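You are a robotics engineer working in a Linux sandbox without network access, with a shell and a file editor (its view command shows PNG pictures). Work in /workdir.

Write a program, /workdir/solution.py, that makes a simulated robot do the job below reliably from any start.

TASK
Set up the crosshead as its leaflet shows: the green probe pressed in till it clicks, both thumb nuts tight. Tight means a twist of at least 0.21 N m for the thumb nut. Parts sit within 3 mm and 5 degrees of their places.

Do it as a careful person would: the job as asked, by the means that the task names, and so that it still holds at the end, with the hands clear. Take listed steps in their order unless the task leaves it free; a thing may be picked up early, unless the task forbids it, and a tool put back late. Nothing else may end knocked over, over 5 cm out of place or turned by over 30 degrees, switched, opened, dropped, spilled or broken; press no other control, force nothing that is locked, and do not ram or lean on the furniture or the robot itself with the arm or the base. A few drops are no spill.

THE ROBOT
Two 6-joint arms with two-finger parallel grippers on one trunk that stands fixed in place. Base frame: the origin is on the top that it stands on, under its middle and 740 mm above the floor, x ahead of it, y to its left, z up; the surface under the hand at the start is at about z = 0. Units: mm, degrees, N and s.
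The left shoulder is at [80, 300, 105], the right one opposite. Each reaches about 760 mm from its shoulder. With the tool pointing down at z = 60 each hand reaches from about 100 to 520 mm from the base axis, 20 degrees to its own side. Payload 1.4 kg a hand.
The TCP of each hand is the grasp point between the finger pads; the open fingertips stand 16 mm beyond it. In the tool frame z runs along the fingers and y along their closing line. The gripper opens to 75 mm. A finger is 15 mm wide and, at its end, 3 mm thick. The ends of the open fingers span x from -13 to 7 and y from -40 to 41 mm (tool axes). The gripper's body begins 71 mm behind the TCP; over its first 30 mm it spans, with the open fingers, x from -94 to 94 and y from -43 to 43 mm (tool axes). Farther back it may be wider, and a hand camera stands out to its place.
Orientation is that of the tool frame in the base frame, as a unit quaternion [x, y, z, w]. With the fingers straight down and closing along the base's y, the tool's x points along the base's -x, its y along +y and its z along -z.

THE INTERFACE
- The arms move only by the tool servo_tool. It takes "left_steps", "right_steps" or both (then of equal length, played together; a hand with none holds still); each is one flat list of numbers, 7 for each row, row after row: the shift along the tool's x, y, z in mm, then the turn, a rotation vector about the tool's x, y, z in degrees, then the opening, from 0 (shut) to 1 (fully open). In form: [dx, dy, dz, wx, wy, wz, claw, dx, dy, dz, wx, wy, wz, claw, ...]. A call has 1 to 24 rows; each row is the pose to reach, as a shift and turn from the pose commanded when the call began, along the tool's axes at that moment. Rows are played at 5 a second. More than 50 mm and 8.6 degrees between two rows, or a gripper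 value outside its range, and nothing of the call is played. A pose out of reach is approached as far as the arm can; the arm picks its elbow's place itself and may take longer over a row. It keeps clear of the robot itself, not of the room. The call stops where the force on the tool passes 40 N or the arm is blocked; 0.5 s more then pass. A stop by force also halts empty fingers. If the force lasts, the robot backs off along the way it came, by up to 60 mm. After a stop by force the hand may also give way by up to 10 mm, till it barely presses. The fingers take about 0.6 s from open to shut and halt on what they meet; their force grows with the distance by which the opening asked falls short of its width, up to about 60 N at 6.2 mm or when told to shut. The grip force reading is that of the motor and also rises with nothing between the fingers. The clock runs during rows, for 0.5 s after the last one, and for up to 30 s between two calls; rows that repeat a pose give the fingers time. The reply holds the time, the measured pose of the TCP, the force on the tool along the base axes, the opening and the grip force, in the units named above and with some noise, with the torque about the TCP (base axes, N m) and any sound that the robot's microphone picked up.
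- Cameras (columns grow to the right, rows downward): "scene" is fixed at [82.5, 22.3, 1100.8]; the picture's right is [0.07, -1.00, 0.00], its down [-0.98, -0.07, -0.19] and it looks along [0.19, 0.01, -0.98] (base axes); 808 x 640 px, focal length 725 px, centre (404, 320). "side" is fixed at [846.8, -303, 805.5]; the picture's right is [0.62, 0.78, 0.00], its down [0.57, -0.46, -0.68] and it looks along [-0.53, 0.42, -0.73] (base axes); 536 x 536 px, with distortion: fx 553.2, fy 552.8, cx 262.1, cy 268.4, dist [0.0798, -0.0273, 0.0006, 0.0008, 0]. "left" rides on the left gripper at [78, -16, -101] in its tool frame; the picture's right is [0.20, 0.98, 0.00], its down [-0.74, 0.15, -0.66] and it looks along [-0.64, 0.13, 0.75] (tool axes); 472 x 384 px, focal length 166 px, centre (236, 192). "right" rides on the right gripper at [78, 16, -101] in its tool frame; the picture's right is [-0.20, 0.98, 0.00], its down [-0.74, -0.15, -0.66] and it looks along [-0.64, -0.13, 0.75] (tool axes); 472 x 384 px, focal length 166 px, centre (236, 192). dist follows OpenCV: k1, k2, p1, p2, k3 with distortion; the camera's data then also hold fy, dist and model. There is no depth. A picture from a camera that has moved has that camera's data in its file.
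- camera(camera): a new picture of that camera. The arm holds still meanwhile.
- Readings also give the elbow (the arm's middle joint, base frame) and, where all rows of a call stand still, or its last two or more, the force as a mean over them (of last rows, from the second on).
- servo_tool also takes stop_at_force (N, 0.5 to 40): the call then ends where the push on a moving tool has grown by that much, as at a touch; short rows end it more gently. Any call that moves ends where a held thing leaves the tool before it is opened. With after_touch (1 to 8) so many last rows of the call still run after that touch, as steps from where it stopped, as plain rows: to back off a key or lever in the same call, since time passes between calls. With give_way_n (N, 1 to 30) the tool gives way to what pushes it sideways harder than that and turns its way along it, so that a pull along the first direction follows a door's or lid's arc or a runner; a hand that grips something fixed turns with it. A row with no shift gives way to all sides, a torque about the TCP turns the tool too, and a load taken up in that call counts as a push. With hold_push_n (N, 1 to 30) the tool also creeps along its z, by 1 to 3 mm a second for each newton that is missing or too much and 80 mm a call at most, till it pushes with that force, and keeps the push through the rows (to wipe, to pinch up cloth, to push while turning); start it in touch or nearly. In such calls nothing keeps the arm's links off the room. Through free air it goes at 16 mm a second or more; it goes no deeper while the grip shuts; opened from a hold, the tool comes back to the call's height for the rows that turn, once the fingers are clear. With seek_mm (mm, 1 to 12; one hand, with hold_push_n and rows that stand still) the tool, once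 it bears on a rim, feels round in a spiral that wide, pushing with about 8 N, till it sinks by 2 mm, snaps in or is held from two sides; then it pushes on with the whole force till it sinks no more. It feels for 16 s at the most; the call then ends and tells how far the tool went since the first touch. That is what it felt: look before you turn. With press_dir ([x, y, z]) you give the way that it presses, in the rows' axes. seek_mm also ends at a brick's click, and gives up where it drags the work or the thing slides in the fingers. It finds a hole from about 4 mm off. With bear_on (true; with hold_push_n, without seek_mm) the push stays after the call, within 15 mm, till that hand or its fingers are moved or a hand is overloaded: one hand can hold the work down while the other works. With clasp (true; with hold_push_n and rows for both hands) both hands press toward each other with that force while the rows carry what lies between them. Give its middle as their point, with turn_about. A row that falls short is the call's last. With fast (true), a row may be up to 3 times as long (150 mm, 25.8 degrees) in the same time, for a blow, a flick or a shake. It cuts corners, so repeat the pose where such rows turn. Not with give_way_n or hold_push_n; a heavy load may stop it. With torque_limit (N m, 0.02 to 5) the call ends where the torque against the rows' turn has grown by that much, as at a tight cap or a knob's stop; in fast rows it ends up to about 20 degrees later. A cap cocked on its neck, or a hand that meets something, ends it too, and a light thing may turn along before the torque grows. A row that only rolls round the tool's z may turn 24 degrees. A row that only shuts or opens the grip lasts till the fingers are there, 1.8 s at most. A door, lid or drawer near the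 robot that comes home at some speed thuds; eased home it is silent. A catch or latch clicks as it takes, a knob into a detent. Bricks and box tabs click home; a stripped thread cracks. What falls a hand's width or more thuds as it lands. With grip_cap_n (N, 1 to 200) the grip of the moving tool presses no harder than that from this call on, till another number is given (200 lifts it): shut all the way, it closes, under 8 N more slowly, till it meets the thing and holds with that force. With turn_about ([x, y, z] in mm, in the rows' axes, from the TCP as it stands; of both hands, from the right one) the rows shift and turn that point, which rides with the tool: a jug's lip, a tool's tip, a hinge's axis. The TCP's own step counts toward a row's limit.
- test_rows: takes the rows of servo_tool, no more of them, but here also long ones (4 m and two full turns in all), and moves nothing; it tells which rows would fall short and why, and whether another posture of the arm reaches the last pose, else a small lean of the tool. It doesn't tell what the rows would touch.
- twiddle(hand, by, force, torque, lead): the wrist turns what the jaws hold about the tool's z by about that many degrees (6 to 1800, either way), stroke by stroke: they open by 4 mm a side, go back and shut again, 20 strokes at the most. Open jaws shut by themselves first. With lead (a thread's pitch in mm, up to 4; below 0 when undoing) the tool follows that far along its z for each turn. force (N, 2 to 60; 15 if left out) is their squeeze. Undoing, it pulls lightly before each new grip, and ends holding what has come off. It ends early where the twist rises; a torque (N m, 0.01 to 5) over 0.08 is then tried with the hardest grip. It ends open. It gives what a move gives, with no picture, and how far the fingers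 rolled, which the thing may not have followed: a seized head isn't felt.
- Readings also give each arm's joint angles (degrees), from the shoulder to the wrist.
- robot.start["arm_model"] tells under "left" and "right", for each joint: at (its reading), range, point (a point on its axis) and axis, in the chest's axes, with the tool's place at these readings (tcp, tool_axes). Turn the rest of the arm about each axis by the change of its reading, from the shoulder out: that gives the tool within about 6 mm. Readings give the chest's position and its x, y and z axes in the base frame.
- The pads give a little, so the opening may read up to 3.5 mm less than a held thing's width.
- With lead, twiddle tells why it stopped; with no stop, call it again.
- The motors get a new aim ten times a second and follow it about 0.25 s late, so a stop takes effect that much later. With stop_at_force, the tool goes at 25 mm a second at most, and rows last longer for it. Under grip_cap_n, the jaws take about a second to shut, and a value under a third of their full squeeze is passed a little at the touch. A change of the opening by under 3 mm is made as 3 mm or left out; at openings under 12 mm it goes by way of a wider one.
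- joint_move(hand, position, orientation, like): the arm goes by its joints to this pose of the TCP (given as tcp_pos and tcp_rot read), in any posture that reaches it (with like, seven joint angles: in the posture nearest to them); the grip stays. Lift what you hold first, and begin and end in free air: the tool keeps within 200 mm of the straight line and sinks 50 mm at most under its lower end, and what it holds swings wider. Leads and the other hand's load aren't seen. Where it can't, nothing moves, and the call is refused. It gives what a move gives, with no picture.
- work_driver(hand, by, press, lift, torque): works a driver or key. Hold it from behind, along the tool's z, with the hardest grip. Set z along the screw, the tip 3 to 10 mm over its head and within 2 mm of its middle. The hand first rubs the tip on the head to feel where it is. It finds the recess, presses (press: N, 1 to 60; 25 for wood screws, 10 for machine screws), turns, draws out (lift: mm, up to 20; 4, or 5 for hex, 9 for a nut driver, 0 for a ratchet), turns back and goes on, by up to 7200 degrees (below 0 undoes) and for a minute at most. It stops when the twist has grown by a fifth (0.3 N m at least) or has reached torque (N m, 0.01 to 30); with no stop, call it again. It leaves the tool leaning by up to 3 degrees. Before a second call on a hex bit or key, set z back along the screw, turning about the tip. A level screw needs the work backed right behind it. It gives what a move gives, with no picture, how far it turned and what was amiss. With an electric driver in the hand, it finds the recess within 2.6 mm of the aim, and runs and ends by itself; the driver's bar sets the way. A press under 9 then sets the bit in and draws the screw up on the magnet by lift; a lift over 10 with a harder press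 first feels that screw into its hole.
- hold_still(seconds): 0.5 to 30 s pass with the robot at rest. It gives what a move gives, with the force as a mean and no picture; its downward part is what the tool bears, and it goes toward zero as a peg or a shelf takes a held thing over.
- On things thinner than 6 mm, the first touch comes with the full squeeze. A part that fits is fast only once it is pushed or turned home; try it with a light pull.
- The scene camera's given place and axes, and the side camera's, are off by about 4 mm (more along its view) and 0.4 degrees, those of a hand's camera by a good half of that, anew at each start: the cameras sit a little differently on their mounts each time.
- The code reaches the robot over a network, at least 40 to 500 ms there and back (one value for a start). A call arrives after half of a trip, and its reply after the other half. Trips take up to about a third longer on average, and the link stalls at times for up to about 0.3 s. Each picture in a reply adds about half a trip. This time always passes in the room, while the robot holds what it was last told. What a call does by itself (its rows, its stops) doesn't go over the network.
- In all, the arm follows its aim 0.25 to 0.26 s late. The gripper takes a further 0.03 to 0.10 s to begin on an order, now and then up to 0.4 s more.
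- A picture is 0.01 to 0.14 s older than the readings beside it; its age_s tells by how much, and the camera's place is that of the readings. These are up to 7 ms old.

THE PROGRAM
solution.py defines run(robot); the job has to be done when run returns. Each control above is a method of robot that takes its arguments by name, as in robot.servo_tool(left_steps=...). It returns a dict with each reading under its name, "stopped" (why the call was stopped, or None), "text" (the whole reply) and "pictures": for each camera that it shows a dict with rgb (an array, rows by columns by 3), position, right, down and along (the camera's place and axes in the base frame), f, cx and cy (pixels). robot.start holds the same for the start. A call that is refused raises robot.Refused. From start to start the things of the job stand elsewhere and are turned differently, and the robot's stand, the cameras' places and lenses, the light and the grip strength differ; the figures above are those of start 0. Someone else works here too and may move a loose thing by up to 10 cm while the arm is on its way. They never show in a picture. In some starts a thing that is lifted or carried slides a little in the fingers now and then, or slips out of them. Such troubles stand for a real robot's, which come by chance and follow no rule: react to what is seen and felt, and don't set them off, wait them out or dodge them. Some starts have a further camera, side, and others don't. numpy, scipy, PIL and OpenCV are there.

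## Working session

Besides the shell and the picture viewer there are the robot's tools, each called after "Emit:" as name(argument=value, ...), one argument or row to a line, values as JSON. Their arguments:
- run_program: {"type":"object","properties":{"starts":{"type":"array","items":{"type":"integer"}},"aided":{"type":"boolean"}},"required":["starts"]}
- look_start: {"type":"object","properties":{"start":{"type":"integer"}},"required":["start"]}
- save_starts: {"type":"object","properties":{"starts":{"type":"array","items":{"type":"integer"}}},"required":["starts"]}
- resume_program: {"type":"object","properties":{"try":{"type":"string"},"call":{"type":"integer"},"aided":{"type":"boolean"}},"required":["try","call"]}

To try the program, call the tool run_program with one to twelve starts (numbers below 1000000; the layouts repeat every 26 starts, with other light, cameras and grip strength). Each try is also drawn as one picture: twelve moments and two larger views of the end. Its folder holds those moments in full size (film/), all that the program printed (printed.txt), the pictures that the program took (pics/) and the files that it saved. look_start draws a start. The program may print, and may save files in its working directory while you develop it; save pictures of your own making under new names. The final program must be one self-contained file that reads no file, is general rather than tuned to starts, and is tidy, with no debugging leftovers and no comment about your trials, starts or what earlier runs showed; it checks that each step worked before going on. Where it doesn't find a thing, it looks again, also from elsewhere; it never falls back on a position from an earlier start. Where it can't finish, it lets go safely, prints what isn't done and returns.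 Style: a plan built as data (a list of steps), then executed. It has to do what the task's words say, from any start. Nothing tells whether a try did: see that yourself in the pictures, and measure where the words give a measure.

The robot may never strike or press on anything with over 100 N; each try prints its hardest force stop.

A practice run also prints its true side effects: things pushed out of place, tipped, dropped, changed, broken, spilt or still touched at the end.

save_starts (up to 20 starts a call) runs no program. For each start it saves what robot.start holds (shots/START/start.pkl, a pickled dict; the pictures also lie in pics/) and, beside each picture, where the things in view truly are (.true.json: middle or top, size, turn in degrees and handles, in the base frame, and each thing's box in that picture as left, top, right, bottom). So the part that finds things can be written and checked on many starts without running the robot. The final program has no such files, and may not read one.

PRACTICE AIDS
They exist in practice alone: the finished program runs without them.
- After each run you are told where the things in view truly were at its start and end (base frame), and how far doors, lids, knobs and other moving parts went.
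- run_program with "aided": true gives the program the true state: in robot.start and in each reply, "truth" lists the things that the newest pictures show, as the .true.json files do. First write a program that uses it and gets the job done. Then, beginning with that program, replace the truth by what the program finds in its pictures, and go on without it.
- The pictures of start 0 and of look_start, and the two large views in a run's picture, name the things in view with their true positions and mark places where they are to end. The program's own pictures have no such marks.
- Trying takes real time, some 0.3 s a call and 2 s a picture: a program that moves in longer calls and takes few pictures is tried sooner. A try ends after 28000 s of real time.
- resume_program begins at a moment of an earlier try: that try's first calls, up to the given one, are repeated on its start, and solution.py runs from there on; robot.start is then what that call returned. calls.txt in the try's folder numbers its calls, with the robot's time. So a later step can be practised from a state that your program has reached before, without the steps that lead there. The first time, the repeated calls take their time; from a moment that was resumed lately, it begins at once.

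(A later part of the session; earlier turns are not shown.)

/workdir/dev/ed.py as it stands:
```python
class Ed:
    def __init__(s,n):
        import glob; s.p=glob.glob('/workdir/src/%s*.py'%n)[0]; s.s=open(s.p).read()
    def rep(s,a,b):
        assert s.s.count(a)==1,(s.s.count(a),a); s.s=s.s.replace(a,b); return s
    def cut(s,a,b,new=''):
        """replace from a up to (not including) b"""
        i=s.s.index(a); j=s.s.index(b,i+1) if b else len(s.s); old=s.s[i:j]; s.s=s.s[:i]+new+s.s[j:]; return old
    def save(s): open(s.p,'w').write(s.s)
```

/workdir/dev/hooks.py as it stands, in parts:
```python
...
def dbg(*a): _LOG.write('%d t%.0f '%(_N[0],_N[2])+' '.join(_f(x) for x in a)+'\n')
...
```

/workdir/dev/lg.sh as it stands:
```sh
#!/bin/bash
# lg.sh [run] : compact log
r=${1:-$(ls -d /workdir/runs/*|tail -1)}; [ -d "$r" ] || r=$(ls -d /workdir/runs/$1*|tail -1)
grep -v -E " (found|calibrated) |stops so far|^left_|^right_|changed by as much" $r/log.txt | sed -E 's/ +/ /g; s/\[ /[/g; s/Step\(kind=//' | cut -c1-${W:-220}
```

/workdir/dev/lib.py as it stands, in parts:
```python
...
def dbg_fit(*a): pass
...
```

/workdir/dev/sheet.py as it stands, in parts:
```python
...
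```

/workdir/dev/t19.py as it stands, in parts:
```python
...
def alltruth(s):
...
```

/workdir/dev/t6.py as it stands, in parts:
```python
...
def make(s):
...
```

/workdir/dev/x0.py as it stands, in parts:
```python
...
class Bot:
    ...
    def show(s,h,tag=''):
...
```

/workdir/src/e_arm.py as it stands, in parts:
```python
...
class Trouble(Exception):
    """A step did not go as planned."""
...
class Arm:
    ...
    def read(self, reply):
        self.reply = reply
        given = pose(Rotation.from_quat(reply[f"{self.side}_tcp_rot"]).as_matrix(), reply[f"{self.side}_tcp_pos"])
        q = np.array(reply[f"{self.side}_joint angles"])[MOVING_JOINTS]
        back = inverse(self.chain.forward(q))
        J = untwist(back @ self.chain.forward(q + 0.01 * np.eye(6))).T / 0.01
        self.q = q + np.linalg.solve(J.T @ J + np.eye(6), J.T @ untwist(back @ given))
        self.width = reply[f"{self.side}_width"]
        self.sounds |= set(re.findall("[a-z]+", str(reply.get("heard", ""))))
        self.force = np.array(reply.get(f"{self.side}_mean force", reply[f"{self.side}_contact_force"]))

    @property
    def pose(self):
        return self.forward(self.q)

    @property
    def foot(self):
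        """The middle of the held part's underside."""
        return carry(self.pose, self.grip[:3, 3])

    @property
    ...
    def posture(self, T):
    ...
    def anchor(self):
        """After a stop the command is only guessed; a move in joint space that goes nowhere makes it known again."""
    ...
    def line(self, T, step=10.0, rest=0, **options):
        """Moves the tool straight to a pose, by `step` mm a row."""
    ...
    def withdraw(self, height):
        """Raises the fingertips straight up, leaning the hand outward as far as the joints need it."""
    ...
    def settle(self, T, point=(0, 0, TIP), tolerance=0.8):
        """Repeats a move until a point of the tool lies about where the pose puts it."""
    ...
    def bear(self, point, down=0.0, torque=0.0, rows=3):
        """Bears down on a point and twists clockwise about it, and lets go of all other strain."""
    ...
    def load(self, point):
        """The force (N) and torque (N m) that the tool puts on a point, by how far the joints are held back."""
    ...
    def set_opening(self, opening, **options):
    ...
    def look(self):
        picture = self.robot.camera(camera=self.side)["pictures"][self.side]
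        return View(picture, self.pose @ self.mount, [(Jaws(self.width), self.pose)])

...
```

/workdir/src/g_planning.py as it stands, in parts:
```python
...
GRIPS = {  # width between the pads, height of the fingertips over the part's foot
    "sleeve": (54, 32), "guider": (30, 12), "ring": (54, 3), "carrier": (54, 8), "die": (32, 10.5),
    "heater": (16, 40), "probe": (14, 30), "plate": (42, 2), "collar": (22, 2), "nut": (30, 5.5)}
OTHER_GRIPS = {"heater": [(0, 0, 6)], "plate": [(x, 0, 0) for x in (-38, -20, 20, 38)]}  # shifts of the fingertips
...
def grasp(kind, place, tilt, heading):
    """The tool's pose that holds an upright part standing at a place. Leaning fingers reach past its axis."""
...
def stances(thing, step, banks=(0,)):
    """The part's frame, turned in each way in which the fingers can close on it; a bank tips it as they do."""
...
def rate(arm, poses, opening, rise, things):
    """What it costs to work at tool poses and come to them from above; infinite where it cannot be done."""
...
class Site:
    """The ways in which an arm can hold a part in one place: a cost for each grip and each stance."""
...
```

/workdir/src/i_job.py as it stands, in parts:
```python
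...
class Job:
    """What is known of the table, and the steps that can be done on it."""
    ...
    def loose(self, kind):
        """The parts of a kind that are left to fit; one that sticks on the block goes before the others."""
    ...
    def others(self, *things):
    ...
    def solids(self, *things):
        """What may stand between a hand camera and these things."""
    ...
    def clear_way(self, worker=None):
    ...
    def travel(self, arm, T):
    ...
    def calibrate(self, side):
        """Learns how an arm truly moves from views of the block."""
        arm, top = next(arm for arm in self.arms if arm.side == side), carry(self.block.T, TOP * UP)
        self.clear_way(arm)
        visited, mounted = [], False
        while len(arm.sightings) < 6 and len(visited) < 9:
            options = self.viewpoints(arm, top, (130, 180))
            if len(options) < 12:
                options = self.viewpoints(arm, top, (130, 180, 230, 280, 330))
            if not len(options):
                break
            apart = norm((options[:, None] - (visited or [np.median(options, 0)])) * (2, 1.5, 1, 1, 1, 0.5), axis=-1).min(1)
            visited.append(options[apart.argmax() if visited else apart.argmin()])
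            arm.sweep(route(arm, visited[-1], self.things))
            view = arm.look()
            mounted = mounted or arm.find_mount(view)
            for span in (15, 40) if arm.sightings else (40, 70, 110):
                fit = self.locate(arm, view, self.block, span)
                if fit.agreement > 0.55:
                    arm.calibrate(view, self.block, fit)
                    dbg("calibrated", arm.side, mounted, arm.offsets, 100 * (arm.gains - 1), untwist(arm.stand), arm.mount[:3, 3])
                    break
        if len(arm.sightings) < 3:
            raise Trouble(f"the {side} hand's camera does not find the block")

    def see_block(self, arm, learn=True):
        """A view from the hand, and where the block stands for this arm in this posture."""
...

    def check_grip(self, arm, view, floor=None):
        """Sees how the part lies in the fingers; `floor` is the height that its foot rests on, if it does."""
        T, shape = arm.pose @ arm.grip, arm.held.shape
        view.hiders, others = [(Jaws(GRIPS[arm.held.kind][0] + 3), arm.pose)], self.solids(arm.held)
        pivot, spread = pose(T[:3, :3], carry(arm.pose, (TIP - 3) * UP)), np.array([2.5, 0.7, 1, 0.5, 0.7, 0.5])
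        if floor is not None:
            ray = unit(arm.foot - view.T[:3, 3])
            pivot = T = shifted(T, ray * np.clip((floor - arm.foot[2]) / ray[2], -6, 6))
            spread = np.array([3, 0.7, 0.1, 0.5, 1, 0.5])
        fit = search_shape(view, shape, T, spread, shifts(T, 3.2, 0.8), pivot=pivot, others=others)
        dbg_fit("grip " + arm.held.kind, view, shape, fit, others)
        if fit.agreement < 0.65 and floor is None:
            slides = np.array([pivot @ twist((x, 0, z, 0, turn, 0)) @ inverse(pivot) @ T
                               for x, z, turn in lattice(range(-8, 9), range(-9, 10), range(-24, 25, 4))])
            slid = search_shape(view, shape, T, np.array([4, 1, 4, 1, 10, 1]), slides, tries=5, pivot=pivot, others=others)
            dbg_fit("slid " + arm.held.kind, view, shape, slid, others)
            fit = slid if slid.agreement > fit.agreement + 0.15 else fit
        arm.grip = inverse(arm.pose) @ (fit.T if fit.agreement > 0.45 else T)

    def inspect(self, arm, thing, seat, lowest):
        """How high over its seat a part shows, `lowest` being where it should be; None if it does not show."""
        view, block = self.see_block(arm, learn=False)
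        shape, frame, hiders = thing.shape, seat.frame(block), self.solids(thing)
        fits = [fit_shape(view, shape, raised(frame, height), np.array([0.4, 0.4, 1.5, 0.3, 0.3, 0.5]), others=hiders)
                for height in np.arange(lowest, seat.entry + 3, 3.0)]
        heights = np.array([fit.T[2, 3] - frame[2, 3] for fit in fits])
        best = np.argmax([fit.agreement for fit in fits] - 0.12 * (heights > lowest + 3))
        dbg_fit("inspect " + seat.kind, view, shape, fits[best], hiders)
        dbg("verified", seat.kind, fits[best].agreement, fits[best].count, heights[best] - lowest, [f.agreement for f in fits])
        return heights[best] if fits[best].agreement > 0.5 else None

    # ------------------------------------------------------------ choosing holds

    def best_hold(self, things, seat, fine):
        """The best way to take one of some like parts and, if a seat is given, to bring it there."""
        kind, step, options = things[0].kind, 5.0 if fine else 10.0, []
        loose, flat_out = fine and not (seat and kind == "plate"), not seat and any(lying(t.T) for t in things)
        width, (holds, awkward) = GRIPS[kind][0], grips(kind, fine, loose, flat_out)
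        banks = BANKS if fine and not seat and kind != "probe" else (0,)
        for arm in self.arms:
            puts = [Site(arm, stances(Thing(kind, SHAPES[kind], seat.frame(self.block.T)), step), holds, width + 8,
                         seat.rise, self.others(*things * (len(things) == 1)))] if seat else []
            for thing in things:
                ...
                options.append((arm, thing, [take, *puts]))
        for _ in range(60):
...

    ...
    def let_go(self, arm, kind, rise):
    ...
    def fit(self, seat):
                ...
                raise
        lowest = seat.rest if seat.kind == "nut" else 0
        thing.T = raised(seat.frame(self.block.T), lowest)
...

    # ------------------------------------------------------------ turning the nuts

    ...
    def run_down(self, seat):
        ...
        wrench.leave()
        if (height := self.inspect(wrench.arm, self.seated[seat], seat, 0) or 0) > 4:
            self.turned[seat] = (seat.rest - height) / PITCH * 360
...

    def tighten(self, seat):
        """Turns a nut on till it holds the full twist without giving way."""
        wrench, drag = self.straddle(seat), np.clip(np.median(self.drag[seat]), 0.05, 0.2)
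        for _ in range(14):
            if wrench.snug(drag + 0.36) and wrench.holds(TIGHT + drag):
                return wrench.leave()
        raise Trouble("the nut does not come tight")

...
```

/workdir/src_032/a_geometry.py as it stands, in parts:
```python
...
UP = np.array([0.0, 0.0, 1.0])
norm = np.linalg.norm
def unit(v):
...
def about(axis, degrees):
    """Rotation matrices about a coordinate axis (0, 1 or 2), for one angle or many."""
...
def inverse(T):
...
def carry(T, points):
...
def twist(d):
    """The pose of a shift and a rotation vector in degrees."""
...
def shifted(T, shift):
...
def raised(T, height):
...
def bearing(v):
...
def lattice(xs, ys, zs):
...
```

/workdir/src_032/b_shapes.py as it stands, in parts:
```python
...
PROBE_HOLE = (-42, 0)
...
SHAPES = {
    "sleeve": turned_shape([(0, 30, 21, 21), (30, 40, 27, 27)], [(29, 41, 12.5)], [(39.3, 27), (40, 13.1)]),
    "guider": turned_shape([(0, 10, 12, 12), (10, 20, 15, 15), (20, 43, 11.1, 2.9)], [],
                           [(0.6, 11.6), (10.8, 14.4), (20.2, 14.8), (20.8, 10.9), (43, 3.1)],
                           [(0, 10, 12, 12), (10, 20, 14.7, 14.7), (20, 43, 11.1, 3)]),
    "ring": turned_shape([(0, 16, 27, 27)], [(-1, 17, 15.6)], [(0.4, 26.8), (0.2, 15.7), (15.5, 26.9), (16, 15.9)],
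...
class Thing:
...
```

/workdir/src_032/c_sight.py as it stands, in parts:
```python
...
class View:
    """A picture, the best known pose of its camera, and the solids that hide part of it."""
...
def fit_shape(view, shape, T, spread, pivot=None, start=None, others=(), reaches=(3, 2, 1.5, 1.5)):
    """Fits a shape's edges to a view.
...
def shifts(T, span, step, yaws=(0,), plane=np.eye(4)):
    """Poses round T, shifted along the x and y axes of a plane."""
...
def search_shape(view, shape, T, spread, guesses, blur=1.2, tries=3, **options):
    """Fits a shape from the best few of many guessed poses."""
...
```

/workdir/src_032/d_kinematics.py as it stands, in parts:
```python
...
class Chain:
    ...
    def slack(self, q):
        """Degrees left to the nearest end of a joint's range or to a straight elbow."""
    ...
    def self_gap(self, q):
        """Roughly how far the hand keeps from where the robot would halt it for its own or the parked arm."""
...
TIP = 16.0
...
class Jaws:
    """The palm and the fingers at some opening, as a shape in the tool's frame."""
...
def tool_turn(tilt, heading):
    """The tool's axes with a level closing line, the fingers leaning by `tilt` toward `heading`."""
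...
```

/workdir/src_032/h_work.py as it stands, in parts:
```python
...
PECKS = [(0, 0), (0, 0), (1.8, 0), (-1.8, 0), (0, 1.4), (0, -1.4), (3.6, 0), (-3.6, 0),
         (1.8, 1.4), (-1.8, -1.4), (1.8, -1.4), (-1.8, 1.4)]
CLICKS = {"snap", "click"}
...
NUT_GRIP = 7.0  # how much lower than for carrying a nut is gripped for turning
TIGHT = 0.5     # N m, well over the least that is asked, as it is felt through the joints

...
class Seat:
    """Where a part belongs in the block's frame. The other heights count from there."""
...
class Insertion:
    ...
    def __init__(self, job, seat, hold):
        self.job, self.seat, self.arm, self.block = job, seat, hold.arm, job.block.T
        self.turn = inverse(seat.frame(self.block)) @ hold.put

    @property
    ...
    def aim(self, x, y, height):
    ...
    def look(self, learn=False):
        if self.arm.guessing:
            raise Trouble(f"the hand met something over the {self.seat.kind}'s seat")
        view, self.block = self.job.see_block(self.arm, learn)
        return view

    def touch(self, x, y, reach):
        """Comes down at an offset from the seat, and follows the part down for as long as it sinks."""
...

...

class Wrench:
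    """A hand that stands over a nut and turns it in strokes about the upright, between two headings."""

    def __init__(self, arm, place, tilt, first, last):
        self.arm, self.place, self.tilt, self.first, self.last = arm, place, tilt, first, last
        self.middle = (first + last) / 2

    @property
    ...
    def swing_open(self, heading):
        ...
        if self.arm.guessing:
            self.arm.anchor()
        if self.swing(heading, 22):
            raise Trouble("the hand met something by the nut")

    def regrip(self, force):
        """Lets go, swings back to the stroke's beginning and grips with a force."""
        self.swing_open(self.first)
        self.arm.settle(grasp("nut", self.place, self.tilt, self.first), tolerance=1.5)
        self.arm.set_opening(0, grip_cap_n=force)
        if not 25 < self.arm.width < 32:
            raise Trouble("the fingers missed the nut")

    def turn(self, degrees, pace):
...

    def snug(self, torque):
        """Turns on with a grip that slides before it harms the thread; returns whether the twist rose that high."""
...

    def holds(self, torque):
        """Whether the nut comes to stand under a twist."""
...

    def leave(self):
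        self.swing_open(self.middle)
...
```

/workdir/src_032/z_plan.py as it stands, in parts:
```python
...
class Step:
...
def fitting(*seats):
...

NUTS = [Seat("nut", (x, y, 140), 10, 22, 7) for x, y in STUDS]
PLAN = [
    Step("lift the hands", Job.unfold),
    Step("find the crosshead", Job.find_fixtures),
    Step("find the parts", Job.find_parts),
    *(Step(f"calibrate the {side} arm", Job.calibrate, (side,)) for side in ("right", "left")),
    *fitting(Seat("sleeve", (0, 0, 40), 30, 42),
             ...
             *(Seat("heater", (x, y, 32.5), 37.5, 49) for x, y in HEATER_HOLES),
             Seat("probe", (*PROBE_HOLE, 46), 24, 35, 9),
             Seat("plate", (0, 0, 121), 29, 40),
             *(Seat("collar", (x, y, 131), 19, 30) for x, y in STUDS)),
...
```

```bash
cd /workdir/dev; cat > /tmp/e.py <<'EOF'
from ed import Ed
e=Ed('i_')
e.rep('''        visited, mounted = [], False
        while len(arm.sightings) < 6 and len(visited) < 9:
            options''','''        visited, mounted = [arm.posture(T) for T in arm.failures], False
        for _ in range(9):
            options''')
e.rep('''            if not len(options):
                break
            apart''','''            if not len(options) or len(arm.sightings) >= 6:
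                break
            apart''')
e.cut('''    def check_grip(self''','''    # ------------------------------------------------------------ choosing holds''','''    def check_grip(self, arm, view, floor=None):
        """Sees how the part lies in the fingers; `floor` is the height that its foot rests on, if it does."""
        T, shape, ray = arm.pose @ arm.grip, arm.held.shape, unit(arm.foot - view.T[:3, 3])
        view.hiders, others = [(Jaws(GRIPS[arm.held.kind][0] + 3), arm.pose)], self.solids(arm.held)
        pivot, spread = pose(T[:3, :3], carry(arm.pose, (TIP - 3) * UP)), np.array([2.5, 0.7, 1, 0.5, 0.7, 0.5])
        if floor is not None and ray[2] < -0.3:
            pivot = T = shifted(T, ray * np.clip((floor - arm.foot[2]) / ray[2], -6, 6))
            spread = np.array([3, 0.7, 0.1, 0.5, 1, 0.5])
        fit = search_shape(view, shape, T, spread, shifts(T, 3.2, 0.8), pivot=pivot, others=others)
        dbg_fit("grip " + arm.held.kind, view, shape, fit, others)
        if fit.agreement < 0.6 and floor is None:
            slides = np.array([pivot @ twist((x, 0, z, 0, turn, 0)) @ inverse(pivot) @ T
                               for x, z, turn in lattice(range(-8, 9), range(-9, 10), range(-24, 25, 4))])
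            slid = search_shape(view, shape, T, np.array([4, 1, 4, 1, 10, 1]), slides, tries=5, pivot=pivot, others=others)
            dbg_fit("slid " + arm.held.kind, view, shape, slid, others)
            fit = slid if slid.agreement > max(fit.agreement + 0.22, 0.65) else fit
        arm.grip = inverse(arm.pose) @ (fit.T if fit.agreement > 0.45 else T)

    def inspect(self, arm, seat, expected):
        """How high over its seat the part shows; None if it does not show."""
        view, block = self.see_block(arm, learn=False)
        shape, frame, hiders = SHAPES[seat.kind], seat.frame(block), self.solids(self.seated[seat])
        fits = [fit_shape(view, shape, raised(frame, height), np.array([0.4, 0.4, 1.5, 0.3, 0.3, 0.5]), others=hiders)
                for height in np.arange(expected % 3, seat.entry + 3, 3.0)]
        heights = np.array([fit.T[2, 3] - frame[2, 3] for fit in fits])
        best = np.argmax([fit.agreement for fit in fits] - 0.12 * (np.abs(heights - expected) > 3))
        dbg_fit("inspect " + seat.kind, view, shape, fits[best], hiders)
        dbg("verified", seat.kind, fits[best].agreement, fits[best].count, heights[best] - expected, [f.agreement for f in fits])
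        return heights[best] if fits[best].agreement > 0.5 else None

''')
e.rep('''            puts = [Site(arm, stances(Thing(kind, SHAPES[kind], seat.frame(self.block.T)), step), holds, width + 8,
                         seat.rise, self.others(*things * (len(things) == 1)))] if seat else []''',
'''            puts = [Site(arm, stances(Thing(kind, SHAPES[kind], raised(seat.frame(self.block.T), seat.rest)), step), holds,
                         width + 8, seat.rise - seat.rest, self.others(*things * (len(things) == 1)))] if seat else []''')
e.cut('''        lowest = seat.rest if seat.kind == "nut" else 0''','''    # ------------------------------------------------------------ turning the nuts''','''        thing.T, self.seated[seat] = raised(seat.frame(self.block.T), seat.rest), thing
        self.let_go(arm, seat.kind, seat.rise - seat.rest + 5)
        height = self.inspect(arm, seat, seat.rest)
        if height is None and dropped:
            self.things.remove(self.seated.pop(seat))
            raise Trouble(f"the {seat.kind} fell off the block")
        if height is not None and height > seat.rest + 3.5:
            self.seated.pop(seat).T = raised(seat.frame(self.block.T), height)
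            raise Trouble(f"the {seat.kind} stands too high")
        thing.fixed = True

    def pushing(self, seat):
        """The arm, and its tool's pose in the seat's frame, that push a part's top straight down with shut fingertips."""
        frame, options = seat.frame(self.block.T), []
        top = carry(frame, SHAPES[seat.kind].height * UP)
        for arm in self.arms:
            R = tool_turn(np.arange(-5, 36, 5.0)[:, None], bearing(top - arm.chain.base))
            R = (R @ about(2, np.arange(-115, 116, 5.0))).reshape(-1, 3, 3)
            lowest_point = TIP * UP - (5, 2.5, 0) * np.tanh(R[:, 2] / 0.2)
            tools = pose(R, top - np.einsum("nij,nj->ni", R, lowest_point))
            costs = rate(arm, tools, 0, 30, self.others(self.seated[seat])) + 12 * norm(R[:, :2, 2], axis=1)
            costs += np.maximum(12 - arm.chain.slack(arm.posture(tools)), 0)
            costs += np.nan_to_num(np.maximum(10 - arm.chain.self_gap(arm.posture(raised(tools, -60))), 0) / 2, nan=20)
            options.append((costs.min(), arm, inverse(frame) @ tools[costs.argmin()]))
        cost, arm, tool = min(options, key=lambda o: o[0])
        if np.isinf(cost):
            raise Trouble(f"no hand gets at the {seat.kind}'s top")
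        dbg("pushing", arm.side, cost, arm.posture(frame @ tool), (frame @ tool)[:3, 2])
        return arm, tool

    def press(self, seat):
        """Presses a part home, harder and harder till it clicks."""
        if not any(arm.sounds & CLICKS for arm in self.arms):
            arm, tool = self.pushing(seat)
            self.clear_way(arm)
            arm.set_opening(30)
            self.travel(arm, raised(seat.frame(self.block.T) @ tool, seat.rest + 20))
            frame = raised(seat.frame(self.see_block(arm)[1]), seat.rest)
            arm.set_opening(0, grip_cap_n=30)
            arm.settle(raised(frame @ tool, 4))
            arm.line(raised(frame @ tool, -3), 2, free=False)
            top = carry(frame, SHAPES[seat.kind].height * UP)
            for force in (*range(6, 32, 4), *range(33, 52, 3)):
                if arm.sounds & CLICKS or arm.bear(top, force):
                    break
                dbg("pressed", force, carry(arm.pose, TIP * UP) - top, arm.load(top), arm.force)
            if not arm.guessing:
                arm.bear(top, 1)
            arm.withdraw(25)
            arm.set_opening(50)
            height = self.inspect(arm, seat, 0)
            if not arm.sounds & CLICKS and (height is None or height > 2):
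                raise Trouble(f"the {seat.kind} does not click")
        self.seated[seat].T = seat.frame(self.block.T)

''')
e.rep('''self.inspect(wrench.arm, self.seated[seat], seat, 0)''','''self.inspect(wrench.arm, seat, 0)''')
e.rep('''        for _ in range(14):
            if wrench.snug(drag + 0.36) and wrench.holds(TIGHT + drag):
                return wrench.leave()''','''        for _ in range(20):
            if wrench.tighten(drag):
                return wrench.leave()''')
e.save()

e=Ed('g_')
e.rep('"probe": (14, 30)','"probe": (14, 35)')
e.save()

e=Ed('e_')
e.rep('''        self.sounds |= set(re.findall("[a-z]+", str(reply.get("heard", ""))))
''','''        self.listen(reply)
''')
e.rep('''    @property
    def pose(self):''','''    def listen(self, reply):
        self.sounds |= set(re.findall("[a-z]+", str(reply.get("heard", ""))))

    @property
    def pose(self):''')
e.rep('''        picture = self.robot.camera(camera=self.side)["pictures"][self.side]
        return View(picture,''','''        reply = self.robot.camera(camera=self.side)
        self.listen(reply)
        return View(reply["pictures"][self.side],''')
e.save()

e=Ed('h_')
e.rep('TIGHT = 0.5     #','TIGHT = 0.45    #')
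e.rep('''        self.turn = inverse(seat.frame(self.block)) @ hold.put
''','''        self.turn = pose(seat.frame(self.block)[:3, :3].T @ hold.put[:3, :3])
        self.drift = np.array([2.3 * hold.grip[0, 2], 0])  # a part that lands slides on, as the wrist gives
''')
e.cut('''    def touch(self, x, y, reach):''','''class Wrench:''','''    def touch(self, spot, reach):
        """Comes down on a spot near the seat's axis, and follows the part down for as long as it sinks."""
        arm, seat, (x, y) = self.arm, self.seat, spot - self.drift
        if self.foot[2] < seat.entry + 2:
            arm.line(self.aim(*self.foot[:2], seat.entry + 5), 6, free=False)
        if norm(self.foot[:2] - (x, y)) > 1.5:
            arm.line(self.aim(x, y, seat.entry + 5))
        arm.settle(self.aim(x, y, seat.entry + 2.5), arm.grip[:3, 3])
        dbg("above", x, y, self.foot - seat.entry * UP)
        arm.line(self.aim(x, y, seat.entry - reach), 2, free=False)
        dbg("peck", self.foot - seat.entry * UP, arm.load(arm.foot))
        if self.foot[2] > seat.entry - 1:
            self.drift = np.clip(self.drift + 0.4 * (self.foot[:2] - spot - 0.4 * self.drift), -2.5, 2.5)
        for _ in range(8):
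            before = self.foot[2]
            if seat.rest + 1 < before < seat.entry - 3.5:
                stride = min(2 * (seat.entry - before), 20)
                arm.line(self.aim(*self.foot[:2], max(before - stride, seat.rest - 3)), 4, free=False)
            if before - self.foot[2] < 2:
                arm.bear(arm.foot, 5)
            dbg("sank", self.foot - seat.entry * UP, arm.load(arm.foot))
            if before - self.foot[2] < 0.7 or arm.guessing:
                break

    def run(self):
        """Ends with the part home, or so far in that it slides home once it is let go."""
        job, seat, arm = self.job, self.seat, self.arm
        job.travel(arm, self.aim(0, 0, seat.rise))
        job.check_grip(arm, self.look(learn=True))
        arm.line(self.aim(0, 0, seat.entry + 4), 4)
        self.look()
        depth = seat.entry - seat.rest
        beside = [(0, 4.2)] if depth < 4 else []
        for count, spot in enumerate(np.array(beside + PECKS, float)):
            self.touch(spot, 3.5 if count else 4.5)
            view = self.look()
            dbg("stopped at", self.foot, self.drift)
            if count >= len(beside) and self.foot[2] < max(seat.rest + min(3.5, depth / 2), seat.entry - 7):
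                arm.bear(arm.foot, 1)
                return
            job.check_grip(arm, view, self.frame[2, 3] + seat.entry + 0.7 if abs(self.foot[2] - seat.entry) < 5 else None)
            dbg("slid", self.foot - seat.entry * UP)
        raise Trouble(f"the {seat.kind} does not go in")


''')
e.rep('''        if self.arm.guessing:
            self.arm.anchor()
''','''        self.arm.anchor()
''')
e.cut('''    def regrip(self, force):''','''        self.arm.set_opening(0, grip_cap_n=force)''','''    def regrip(self, force):
        """Lets go, swings back, by whole flats of the nut if it can, and grips with a force."""
        back = self.first + 2 - self.heading
        heading = self.heading + (back // 45 * 45 if self.gripped and back > 45 else back - 2)
        self.swing_open(heading)
        self.arm.settle(grasp("nut", self.place, self.tilt, heading), tolerance=1.5)
        self.gripped = True
''')
e.rep('''        self.middle = (first + last) / 2
''','''        self.middle, self.gripped = (first + last) / 2, False
''')
e.cut('''    def snug(self, torque):''','''    def leave(self):''','''    def tighten(self, drag):
        """One stroke with the full grip; returns whether the twist beyond the joints' drag came to stay high."""
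        self.regrip(200)
        twists = [0.13] * 3
        while self.heading > self.last + 3 and min(twists[-3:]) < TIGHT and len(twists) < 150:
            if max(twists[-2:]) < 0.1:
                self.turn(12, 4)
            else:
                self.arm.bear(self.place, 0, drag + min(twists[-1] + 0.3, TIGHT + 0.2), rows=2)
            if self.arm.guessing:
                return twists[-1] > 0.75 * TIGHT
            twists.append(self.twist - drag)
            dbg("twist", self.heading, self.arm.width, twists[-1], self.arm.reply[self.arm.side + "_wrist_torque"][2])
        self.arm.bear(self.place)
        return min(twists[-3:]) >= TIGHT

''')
e.save()

e=Ed('z_')
e.rep('''NUTS = [''','''PROBE = Seat("probe", (*PROBE_HOLE, 46), 24, 35, 9)
NUTS = [''')
e.rep('''             Seat("probe", (*PROBE_HOLE, 46), 24, 35, 9),
             Seat("plate"''','''             PROBE),
    Step("press the probe in", Job.press, (PROBE,)),
    *fitting(Seat("plate"''')
e.save()
EOF
PYTHONPATH=. python /tmp/e.py; cat > t38.py <<'EOF'
from t6 import *
G=Job.best_hold.__globals__; G['dbg']=print
for s in map(int,sys.argv[1:]):
    job=make(s); out=[]
    for step in PLAN:
        if step.action is not Job.fit: continue
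        seat=step.arguments[0]
        t=job.loose(seat.kind)[0]
        t.T=seat.frame(job.block.T); t.fixed=True; job.seated[seat]=t
        if seat.kind=='probe': print(s,end=' '); job.pushing(seat); break
EOF
python t38.py $(seq 0 25)
```

```text
0 pushing left 5.1265015917621035 [ 44.79   8.49  99.14  72.2   90.   -48.33] [ 0. -0. -1.]
1 pushing left 5.1265015917621035 [ 44.79   8.49  99.14  72.2   90.   -48.33] [ 0. -0. -1.]
2 pushing left 5.1265015917621035 [ 44.79   8.49  99.14  72.2   90.   -48.33] [ 0. -0. -1.]
3 pushing left 5.4420680539632205 [ 50.68  12.29  94.17  68.38  90.48 -39.59] [ 0.06 -0.06 -1.  ]
4 pushing right 5.153892662551179 [ 37.55   1.3  107.03  71.55  90.   -56.72] [ 0.  0. -1.]
5 pushing left 5.276687452358768 [  5.28  -2.88 111.17  71.61  90.    56.09] [ 0. -0. -1.]
6 pushing right 5.362517680763403 [ 11.56   5.74 102.28  71.83  90.    62.01] [ 0.  0. -1.]
7 pushing left 5.276687452358768 [  5.28  -2.88 111.17  71.61  90.    56.09] [ 0. -0. -1.]
8 pushing left 5.240771798464014 [ 28.38  -4.45 112.65  71.73  90.   -65.21] [ 0. -0. -1.]
9 pushing left 5.1265015917621035 [ 44.79   8.49  99.14  72.2   90.   -48.33] [ 0. -0. -1.]
10 pushing right 5.362517680763403 [ 11.56   5.74 102.28  71.83  90.    62.01] [ 0.  0. -1.]
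11 pushing right 5.153892662551179 [ 37.55   1.3  107.03  71.55  90.   -56.72] [ 0.  0. -1.]
12 pushing left 5.240771798464014 [ 28.38  -4.45 112.65  71.73  90.   -65.21] [ 0. -0. -1.]
13 pushing right 6.769073385058073 [37.86 27.35 73.77 63.68 88.93 36.06] [ 0.19  0.17 -0.97]
14 pushing right 5.362517680763403 [ 11.56   5.74 102.28  71.83  90.    62.01] [ 0.  0. -1.]
15 pushing left 5.1265015917621035 [ 44.79   8.49  99.14  72.2   90.   -48.33] [ 0. -0. -1.]
16 pushing left 5.1265015917621035 [ 44.79   8.49  99.14  72.2   90.   -48.33] [ 0. -0. -1.]
17 pushing left 5.240771798464014 [ 28.38  -4.45 112.65  71.73  90.   -65.21] [ 0. -0. -1.]
lying [114.0, -136.0, 7.0] [[   0.03   -0.99    0.1 ]
 [ 105.42 -120.63    4.6 ]]
18 pushing right 5.153892662551179 [ 37.55   1.3  107.03  71.55  90.   -56.72] [ 0.  0. -1.]
19 pushing left 5.240771798464014 [ 28.38  -4.45 112.65  71.73  90.   -65.21] [ 0. -0. -1.]
20 pushing right 5.362517680763403 [ 11.56   5.74 102.28  71.83  90.    62.01] [ 0.  0. -1.]
21 pushing right 5.153892662551179 [ 37.55   1.3  107.03  71.55  90.   -56.72] [ 0.  0. -1.]
22 pushing left 5.1265015917621035 [ 44.79   8.49  99.14  72.2   90.   -48.33] [ 0. -0. -1.]
23 pushing left 5.240771798464014 [ 28.38  -4.45 112.65  71.73  90.   -65.21] [ 0. -0. -1.]
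24 pushing left 5.240771798464014 [ 28.38  -4.45 112.65  71.73  90.   -65.21] [ 0. -0. -1.]
25 pushing left 5.240771798464014 [ 28.38  -4.45 112.65  71.73  90.   -65.21] [ 0. -0. -1.]
```

```bash
cd /workdir/dev; W=200 ./lg.sh 032_start18 | grep -E " hold |verified|TROUBLE|set down|STOPPED|END|KEY|TRUTH cart|stopped at|rake" | sed -n 10,80p; grep " found " ../runs/032_start18/log.txt | cut -c1-600
```

```text
136 t219 stopped at [-0.75 -0.51 1.34]
140 t224 verified ring 0.79 100 0.62 [0.71 0.79 0.29 0.27]
140 t224 hold carrier right 4.32 tilt 20 [0.19 0. 9.88] 40 70 bank -0.00
164 t253 stopped at [-0.69 0.96 0. ]
168 t257 verified carrier 0.77 98 -1.00 [0.77 0.40 0.19]
168 t257 hold die left 6.61 tilt 35 [2.28 0. 13.65] -20 -80 bank 0.00
197 t295 stopped at [0.14 -1.01 0.4 ]
201 t299 verified die 0.90 51 0.11 [0.90 0.29 0.19 0.23]
201 t299 hold heater right 4.45 tilt 5 [-0.92 0. 40.48] -40 20 bank -0.00
214 t321 TRUTH cartridge heater [290. -496. 59.] 1
216 t325 TRUTH cartridge heater [365. -136. 112.] 0
218 t327 TRUTH cartridge heater [365. -135. 101.] 0
224 t334 TRUTH cartridge heater [365. -135. 61.] 0
224 t334 stopped at [0.03 0.57 -0.35]
228 t338 verified heater 0.89 77 1.04 [0.88 0.89 0.52 0.41 0.30 0.21 0.15 0.22 0.20 0.16 0.17 0.16 0.18 0.19]
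228 t338 hold heater right 4.57 tilt 5 [-0.92 0. 40.48] -10 -20 bank -0.00
241 t352 TRUTH cartridge heater [392. -339. 59.] 0
243 t354 TRUTH cartridge heater [365. -214. 109.] 0
245 t356 TRUTH cartridge heater [365. -214. 102.] 1
255 t367 TRUTH cartridge heater [365. -215. 61.] 1
255 t367 stopped at [-0.14 0.56 -0.11]
259 t371 verified heater 0.89 102 -0.19 [0.89 0.88 0.52 0.43 0.38 0.33 0.32 0.33 0.24 0.18 0.20 0.17 0.17 0.20]
259 t371 hold heater left 6.13 tilt 45 [3.89 0. 43.89] -30 -40 bank 0.00
264 t385 TROUBLE the heater is not where it was seen
273 t405 hold heater right 5.27 tilt 35 [2.28 0. 43.15] -10 -10 bank -0.00
278 t421 TROUBLE the heater is not where it was seen
290 t453 hold heater left 5.93 tilt 120 [0.5 0. 44.76] -86 bank -0.00
303 t476 TRUTH cartridge heater [112. -135. 36.] 86
303 t476 set down [252.75 -39.92 4.6 ] -148.95 [99 99 99 99 99 99 12.74 99 99 99 99 99 15.26 15.14 99 99 99 15.70 99 16.60 99 99 99 14.19 16.37 99 14.12 99 99 99]
305 t497 TRUTH cartridge heater [285. -14. 36.] 80
311 t506 hold heater left 12.74 tilt 65 [6.5 0. 44.98] 30 -60 bank -0.00
313 t509 TRUTH cartridge heater [280. -17. 7.] 85
322 t517 TRUTH cartridge heater [278. -13. 35.] 86
324 t523 TRUTH cartridge heater [280. -128. 110.] 9
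326 t525 TRUTH cartridge heater [279. -131. 102.] 9
332 t530 TRUTH cartridge heater [278. -132. 99.] 9
332 t530 stopped at [-0.38 -3.93 39.01]
332 t530 TROUBLE row 1 steps farther than a row can; nothing moved
332 t530 TROUBLE row 1 steps farther than a row can; nothing moved
332 t530 TROUBLE row 1 steps farther than a row can; nothing moved
332 t530 TROUBLE row 1 steps farther than a row can; nothing moved
332 t530 TROUBLE row 1 steps farther than a row can; nothing moved
332 t530 END real 583
4 t11 found 15 of 15 ('carrier', 1.09, [426.0, 25.0]) ('sleeve', 1.08, [146.0, 60.0]) ('ring', 1.06, [170.0, -56.0]) ('heater', 1.05, [104.0, -122.0]) ('probe', 1.05, [467.0, -320.0]) ('die', 1.04, [579.0, 100.0]) ('plate', 1.03, [154.0, -209.0]) ('collar', 1.03, [526.0, -213.0]) ('collar', 1.03, [238.0, -357.0]) ('heater', 1.01, [389.0, -354.0]) ('guider', 1.0, [478.0, -58.0]) ('heater', 1.0, [286.0, -514.0]) ('nut', 0.99, [517.0, -311.0]) ('nut', 0.55, [433.0, -214.0]) ('heater', 0.44, [557.0, 22.0])
7 t20 found 15 of 15 ('carrier', 1.09, [426.0, 25.0]) ('sleeve', 1.08, [146.0, 60.0]) ('ring', 1.06, [170.0, -56.0]) ('heater', 1.05, [104.0, -122.0]) ('probe', 1.05, [467.0, -320.0]) ('die', 1.04, [579.0, 100.0]) ('plate', 1.03, [154.0, -209.0]) ('collar', 1.03, [526.0, -213.0]) ('collar', 1.03, [238.0, -357.0]) ('heater', 1.01, [389.0, -354.0]) ('guider', 1.0, [478.0, -58.0]) ('heater', 1.0, [286.0, -514.0]) ('nut', 0.99, [517.0, -311.0]) ('nut', 0.55, [433.0, -214.0]) ('heater', 0.48, [559.0, 22.0])
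8 t20 found 15 of 15 ('carrier', 1.09, [426.0, 25.0]) ('sleeve', 1.08, [146.0, 60.0]) ('ring', 1.06, [170.0, -56.0]) ('heater', 1.05, [104.0, -122.0]) ('probe', 1.05, [467.0, -320.0]) ('die', 1.04, [579.0, 100.0]) ('plate', 1.03, [154.0, -209.0]) ('collar', 1.03, [526.0, -213.0]) ('collar', 1.03, [238.0, -357.0]) ('heater', 1.01, [389.0, -354.0]) ('guider', 1.0, [478.0, -58.0]) ('heater', 1.0, [286.0, -514.0]) ('nut', 0.99, [517.0, -311.0]) ('nut', 0.55, [433.0, -214.0]) ('heater', 0.48, [559.0, 22.0])
108 t173 found 13 of 13 ('carrier', 1.11, [426.0, 25.0]) ('ring', 1.06, [228.0, -37.0]) ('heater', 1.05, [104.0, -122.0]) ('probe', 1.05, [467.0, -320.0]) ('die', 1.04, [579.0, 100.0]) ('collar', 1.03, [526.0, -213.0]) ('plate', 1.03, [154.0, -209.0]) ('collar', 1.03, [238.0, -357.0]) ('heater', 1.01, [389.0, -354.0]) ('heater', 1.0, [286.0, -514.0]) ('nut', 0.99, [517.0, -311.0]) ('nut', 0.54, [433.0, -214.0]) ('heater', 0.48, [559.0, 22.0])
111 t180 found 13 of 13 ('carrier', 1.11, [426.0, 25.0]) ('ring', 1.06, [228.0, -37.0]) ('heater', 1.05, [104.0, -122.0]) ('probe', 1.05, [467.0, -320.0]) ('die', 1.04, [579.0, 100.0]) ('plate', 1.03, [154.0, -209.0]) ('collar', 1.03, [526.0, -213.0]) ('collar', 1.03, [238.0, -357.0]) ('heater', 1.01, [389.0, -354.0]) ('heater', 1.0, [286.0, -514.0]) ('nut', 0.99, [517.0, -311.0]) ('nut', 0.55, [433.0, -214.0]) ('heater', 0.48, [559.0, 22.0])
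269 t398 found 8 of 8 ('heater', 1.05, [104.0, -122.0]) ('probe', 1.05, [467.0, -320.0]) ('plate', 1.03, [154.0, -209.0]) ('collar', 1.03, [526.0, -213.0]) ('collar', 1.03, [238.0, -357.0]) ('nut', 0.99, [517.0, -311.0]) ('nut', 0.55, [433.0, -214.0]) ('heater', 0.46, [561.0, -371.0])
272 t405 found 8 of 8 ('heater', 1.05, [104.0, -122.0]) ('probe', 1.05, [467.0, -320.0]) ('plate', 1.03, [154.0, -209.0]) ('collar', 1.03, [526.0, -213.0]) ('collar', 1.03, [238.0, -357.0]) ('nut', 0.99, [517.0, -311.0]) ('nut', 0.55, [433.0, -214.0]) ('heater', 0.46, [561.0, -371.0])
273 t405 found 8 of 8 ('heater', 1.05, [104.0, -122.0]) ('probe', 1.05, [467.0, -320.0]) ('plate', 1.03, [154.0, -209.0]) ('collar', 1.03, [526.0, -213.0]) ('collar', 1.03, [238.0, -357.0]) ('nut', 0.99, [517.0, -311.0]) ('nut', 0.55, [433.0, -214.0]) ('heater', 0.46, [561.0, -371.0])
283 t433 found 8 of 8 ('heater', 1.05, [104.0, -122.0]) ('probe', 1.05, [467.0, -320.0]) ('collar', 1.03, [526.0, -213.0]) ('collar', 1.03, [238.0, -357.0]) ('plate', 1.03, [154.0, -209.0]) ('nut', 0.99, [517.0, -311.0]) ('nut', 0.55, [433.0, -214.0]) ('heater', 0.39, [626.0, -418.0])
286 t440 found 8 of 8 ('heater', 1.05, [104.0, -122.0]) ('probe', 1.05, [467.0, -320.0]) ('collar', 1.03, [526.0, -213.0]) ('plate', 1.03, [154.0, -209.0]) ('collar', 1.03, [238.0, -357.0]) ('nut', 0.99, [517.0, -311.0]) ('nut', 0.55, [433.0, -214.0]) ('heater', 0.39, [626.0, -418.0])
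287 t440 found 8 of 8 ('heater', 1.05, [104.0, -122.0]) ('probe', 1.05, [467.0, -320.0]) ('collar', 1.03, [526.0, -213.0]) ('plate', 1.03, [154.0, -209.0]) ('collar', 1.03, [238.0, -357.0]) ('nut', 0.99, [517.0, -311.0]) ('nut', 0.55, [433.0, -214.0]) ('heater', 0.39, [626.0, -418.0])
290 t453 found 8 of 8 ('heater', 1.05, [104.0, -122.0]) ('probe', 1.05, [467.0, -320.0]) ('collar', 1.03, [526.0, -213.0]) ('plate', 1.03, [154.0, -209.0]) ('collar', 1.03, [238.0, -357.0]) ('nut', 0.99, [517.0, -311.0]) ('nut', 0.55, [433.0, -214.0]) ('heater', 0.39, [626.0, -418.0])
```

```bash
cd /workdir/dev; W=200 ./lg.sh 032_start13 | grep -E " hold |verified|TROUBLE|set down|STOPPED|END|KEY|TRUTH cart|stopped at|rake" | sed -n 14,90p; grep " found " ../runs/032_start13/log.txt | cut -c1-600; ls ../runs/032_start13/pics | grep -E "scene|side" | grep png
```

```text
164 t280 stopped at [-1.23 -0.06 0.26]
168 t285 verified die 0.94 79 -0.93 [0.94 0.29 0.29 0.29]
168 t285 hold heater left 5.39 tilt 35 [2.28 0. 43.15] 10 -80 bank -0.00
178 t301 TRUTH cartridge heater [286. 247. 60.] 0
180 t307 TRUTH cartridge heater [335. 66. 109.] 1
182 t309 TRUTH cartridge heater [334. 65. 102.] 0
189 t320 TRUTH cartridge heater [335. 65. 61.] 0
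189 t320 stopped at [-0.53 0.9 -0.03]
193 t326 verified heater 0.92 103 0.19 [0.92 0.53 0.48 0.49 0.37 0.34 0.43 0.45 0.37 0.33 0.33 0.34 0.31 0.32]
193 t326 hold heater left 7.20 tilt 45 [3.89 0. 43.89] 0 -90 bank -0.00
206 t347 TRUTH cartridge heater [659. 284. 54.] 1
208 t352 TRUTH cartridge heater [417. 67. 109.] 1
210 t355 TRUTH cartridge heater [415. 65. 102.] 0
222 t371 TRUTH cartridge heater [415. 65. 61.] 0
222 t371 stopped at [-2.41 0.39 0.62]
226 t378 verified heater 0.77 103 -0.28 [0.77 0.48 0.45 0.37 0.34 0.37 0.25 0.22 0.17 0.26 0.24 0.33 0.33 0.27]
226 t378 hold heater right 5.26 tilt 35 [2.28 0. 43.15] 30 80 bank 0.00
240 t406 TRUTH cartridge heater [489. -49. 55.] 2
242 t410 TRUTH cartridge heater [336. -15. 110.] 0
244 t412 TRUTH cartridge heater [335. -12. 105.] 0
252 t424 TRUTH cartridge heater [335. -15. 61.] 1
252 t424 stopped at [-1.61 -0.11 0.67]
256 t430 verified heater 0.90 103 0.04 [0.90 0.51 0.45 0.41 0.34 0.28 0.29 0.28 0.34 0.31 0.34 0.36 0.30 0.24]
256 t430 hold heater left 21.90 tilt 68 [6.7 0. 51.08] 0 bank -0.17
271 t463 TRUTH cartridge heater [784. 237. 66.] 10
271 t463 set down [190. 30. 0.] -20.88 [9.30 5.99]
274 t483 TRUTH cartridge heater [191. 43. 57.] 15
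282 t495 hold heater right 5.99 tilt 35 [2.28 0. 43.15] 70 -260 bank 0.00
287 t511 TRUTH cartridge heater [218. 38. 7.] 85
287 t511 TROUBLE the heater is not where it was seen
292 t526 hold heater right 6.01 tilt 35 [2.28 0. 43.15] 60 -260 bank -0.00
296 t541 TROUBLE the heater is not where it was seen
302 t557 hold heater left 3.95 tilt 30 [1.51 0. 42.75] 0 bank 0.00
305 t571 TROUBLE the heater is not where it was seen
310 t585 TROUBLE the heater is out of reach
311 t585 TROUBLE the heater is out of reach
312 t585 TROUBLE the heater is out of reach
313 t585 TROUBLE the heater is out of reach
315 t710 END real 823
4 t11 found 15 of 15 ('carrier', 1.11, [218.0, 184.0]) ('guider', 1.07, [138.0, 72.0]) ('sleeve', 1.06, [240.0, -163.0]) ('probe', 1.06, [510.0, 163.0]) ('ring', 1.05, [146.0, -29.0]) ('die', 1.04, [211.0, 111.0]) ('heater', 1.04, [497.0, -54.0]) ('nut', 1.04, [473.0, -101.0]) ('nut', 1.04, [470.0, -163.0]) ('plate', 1.03, [673.0, 29.0]) ('collar', 1.03, [366.0, -120.0]) ('collar', 1.03, [382.0, 140.0]) ('heater', 1.01, [666.0, 277.0]) ('heater', 1.0, [789.0, 232.0]) ('heater', 0.76, [296.0, 233.0])
292 t526 found 7 of 7 ('probe', 1.06, [510.0, 163.0]) ('nut', 1.04, [473.0, -101.0]) ('nut', 1.04, [470.0, -163.0]) ('plate', 1.03, [673.0, 29.0]) ('collar', 1.03, [366.0, -120.0]) ('collar', 1.03, [382.0, 140.0]) ('heater', 0.69, [255.0, 24.0])
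302 t557 found 7 of 7 ('probe', 1.06, [510.0, 163.0]) ('nut', 1.04, [473.0, -101.0]) ('nut', 1.04, [470.0, -163.0]) ('plate', 1.03, [673.0, 29.0]) ('collar', 1.03, [366.0, -120.0]) ('collar', 1.03, [382.0, 140.0]) ('heater', 0.66, [612.0, 266.0])
310 t585 found 7 of 7 ('probe', 1.06, [510.0, 163.0]) ('nut', 1.04, [473.0, -101.0]) ('nut', 1.04, [470.0, -163.0]) ('plate', 1.03, [673.0, 29.0]) ('collar', 1.03, [366.0, -120.0]) ('collar', 1.03, [382.0, 140.0]) ('heater', 0.65, [200.0, 347.0])
311 t585 found 7 of 7 ('probe', 1.06, [510.0, 163.0]) ('nut', 1.04, [473.0, -101.0]) ('nut', 1.04, [470.0, -163.0]) ('plate', 1.03, [673.0, 29.0]) ('collar', 1.03, [366.0, -120.0]) ('collar', 1.03, [382.0, 140.0]) ('heater', 0.64, [200.0, 346.0])
312 t585 found 7 of 7 ('probe', 1.06, [510.0, 163.0]) ('nut', 1.04, [473.0, -101.0]) ('nut', 1.04, [470.0, -163.0]) ('plate', 1.03, [673.0, 29.0]) ('collar', 1.03, [366.0, -120.0]) ('collar', 1.03, [382.0, 140.0]) ('heater', 0.65, [200.0, 347.0])
313 t585 found 7 of 7 ('probe', 1.06, [510.0, 163.0]) ('nut', 1.04, [473.0, -101.0]) ('nut', 1.04, [470.0, -163.0]) ('plate', 1.03, [673.0, 29.0]) ('collar', 1.03, [366.0, -120.0]) ('collar', 1.03, [382.0, 140.0]) ('heater', 0.65, [200.0, 347.0])
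000_scene.png
000_side.png
005_scene.png
006_scene.png
336_scene.png
347_scene.png
355_scene.png
356_scene.png
357_scene.png
358_scene.png
```

```bash
cd /workdir/dev; ls ../runs/032_start18/pics | grep -E "scene|side" | grep png | tr '\n' ' '; cat > t39.py <<'EOF'
from lib import *
from t19 import alltruth
for s in (18,13,14):
    print(s,[(t['centre'],t['tilt']) for t in alltruth(s) if 'heater' in t['name']])
EOF
python t39.py; cd ../runs/032_start18/pics; python /workdir/dev/sheet.py 2 1 $(ls *scene.png | sed -n 2,4p) $(ls *side.png | sed -n 2p)
```

```text
000_scene.png 000_side.png 005_scene.png 006_scene.png 010_scene.png 011_side.png 132_scene.png 135_scene.png 306_scene.png 309_scene.png 310_side.png 321_scene.png 324_scene.png 325_side.png 328_scene.png 18 [([290.0, -495.0, 29.0], 0), ([392.0, -338.0, 29.0], 0), ([114.0, -136.0, 7.0], 85), ([611.0, -468.0, 29.0], 0)]
13 [([491.0, -47.0, 29.0], 0), ([288.0, 247.0, 29.0], 0), ([661.0, 284.0, 29.0], 0), ([784.0, 238.0, 29.0], 0)]
14 [([482.0, -263.0, 29.0], 0), ([350.0, -311.0, 29.0], 0), ([567.0, -364.0, 29.0], 0), ([765.0, -161.0, 29.0], 0)]
```

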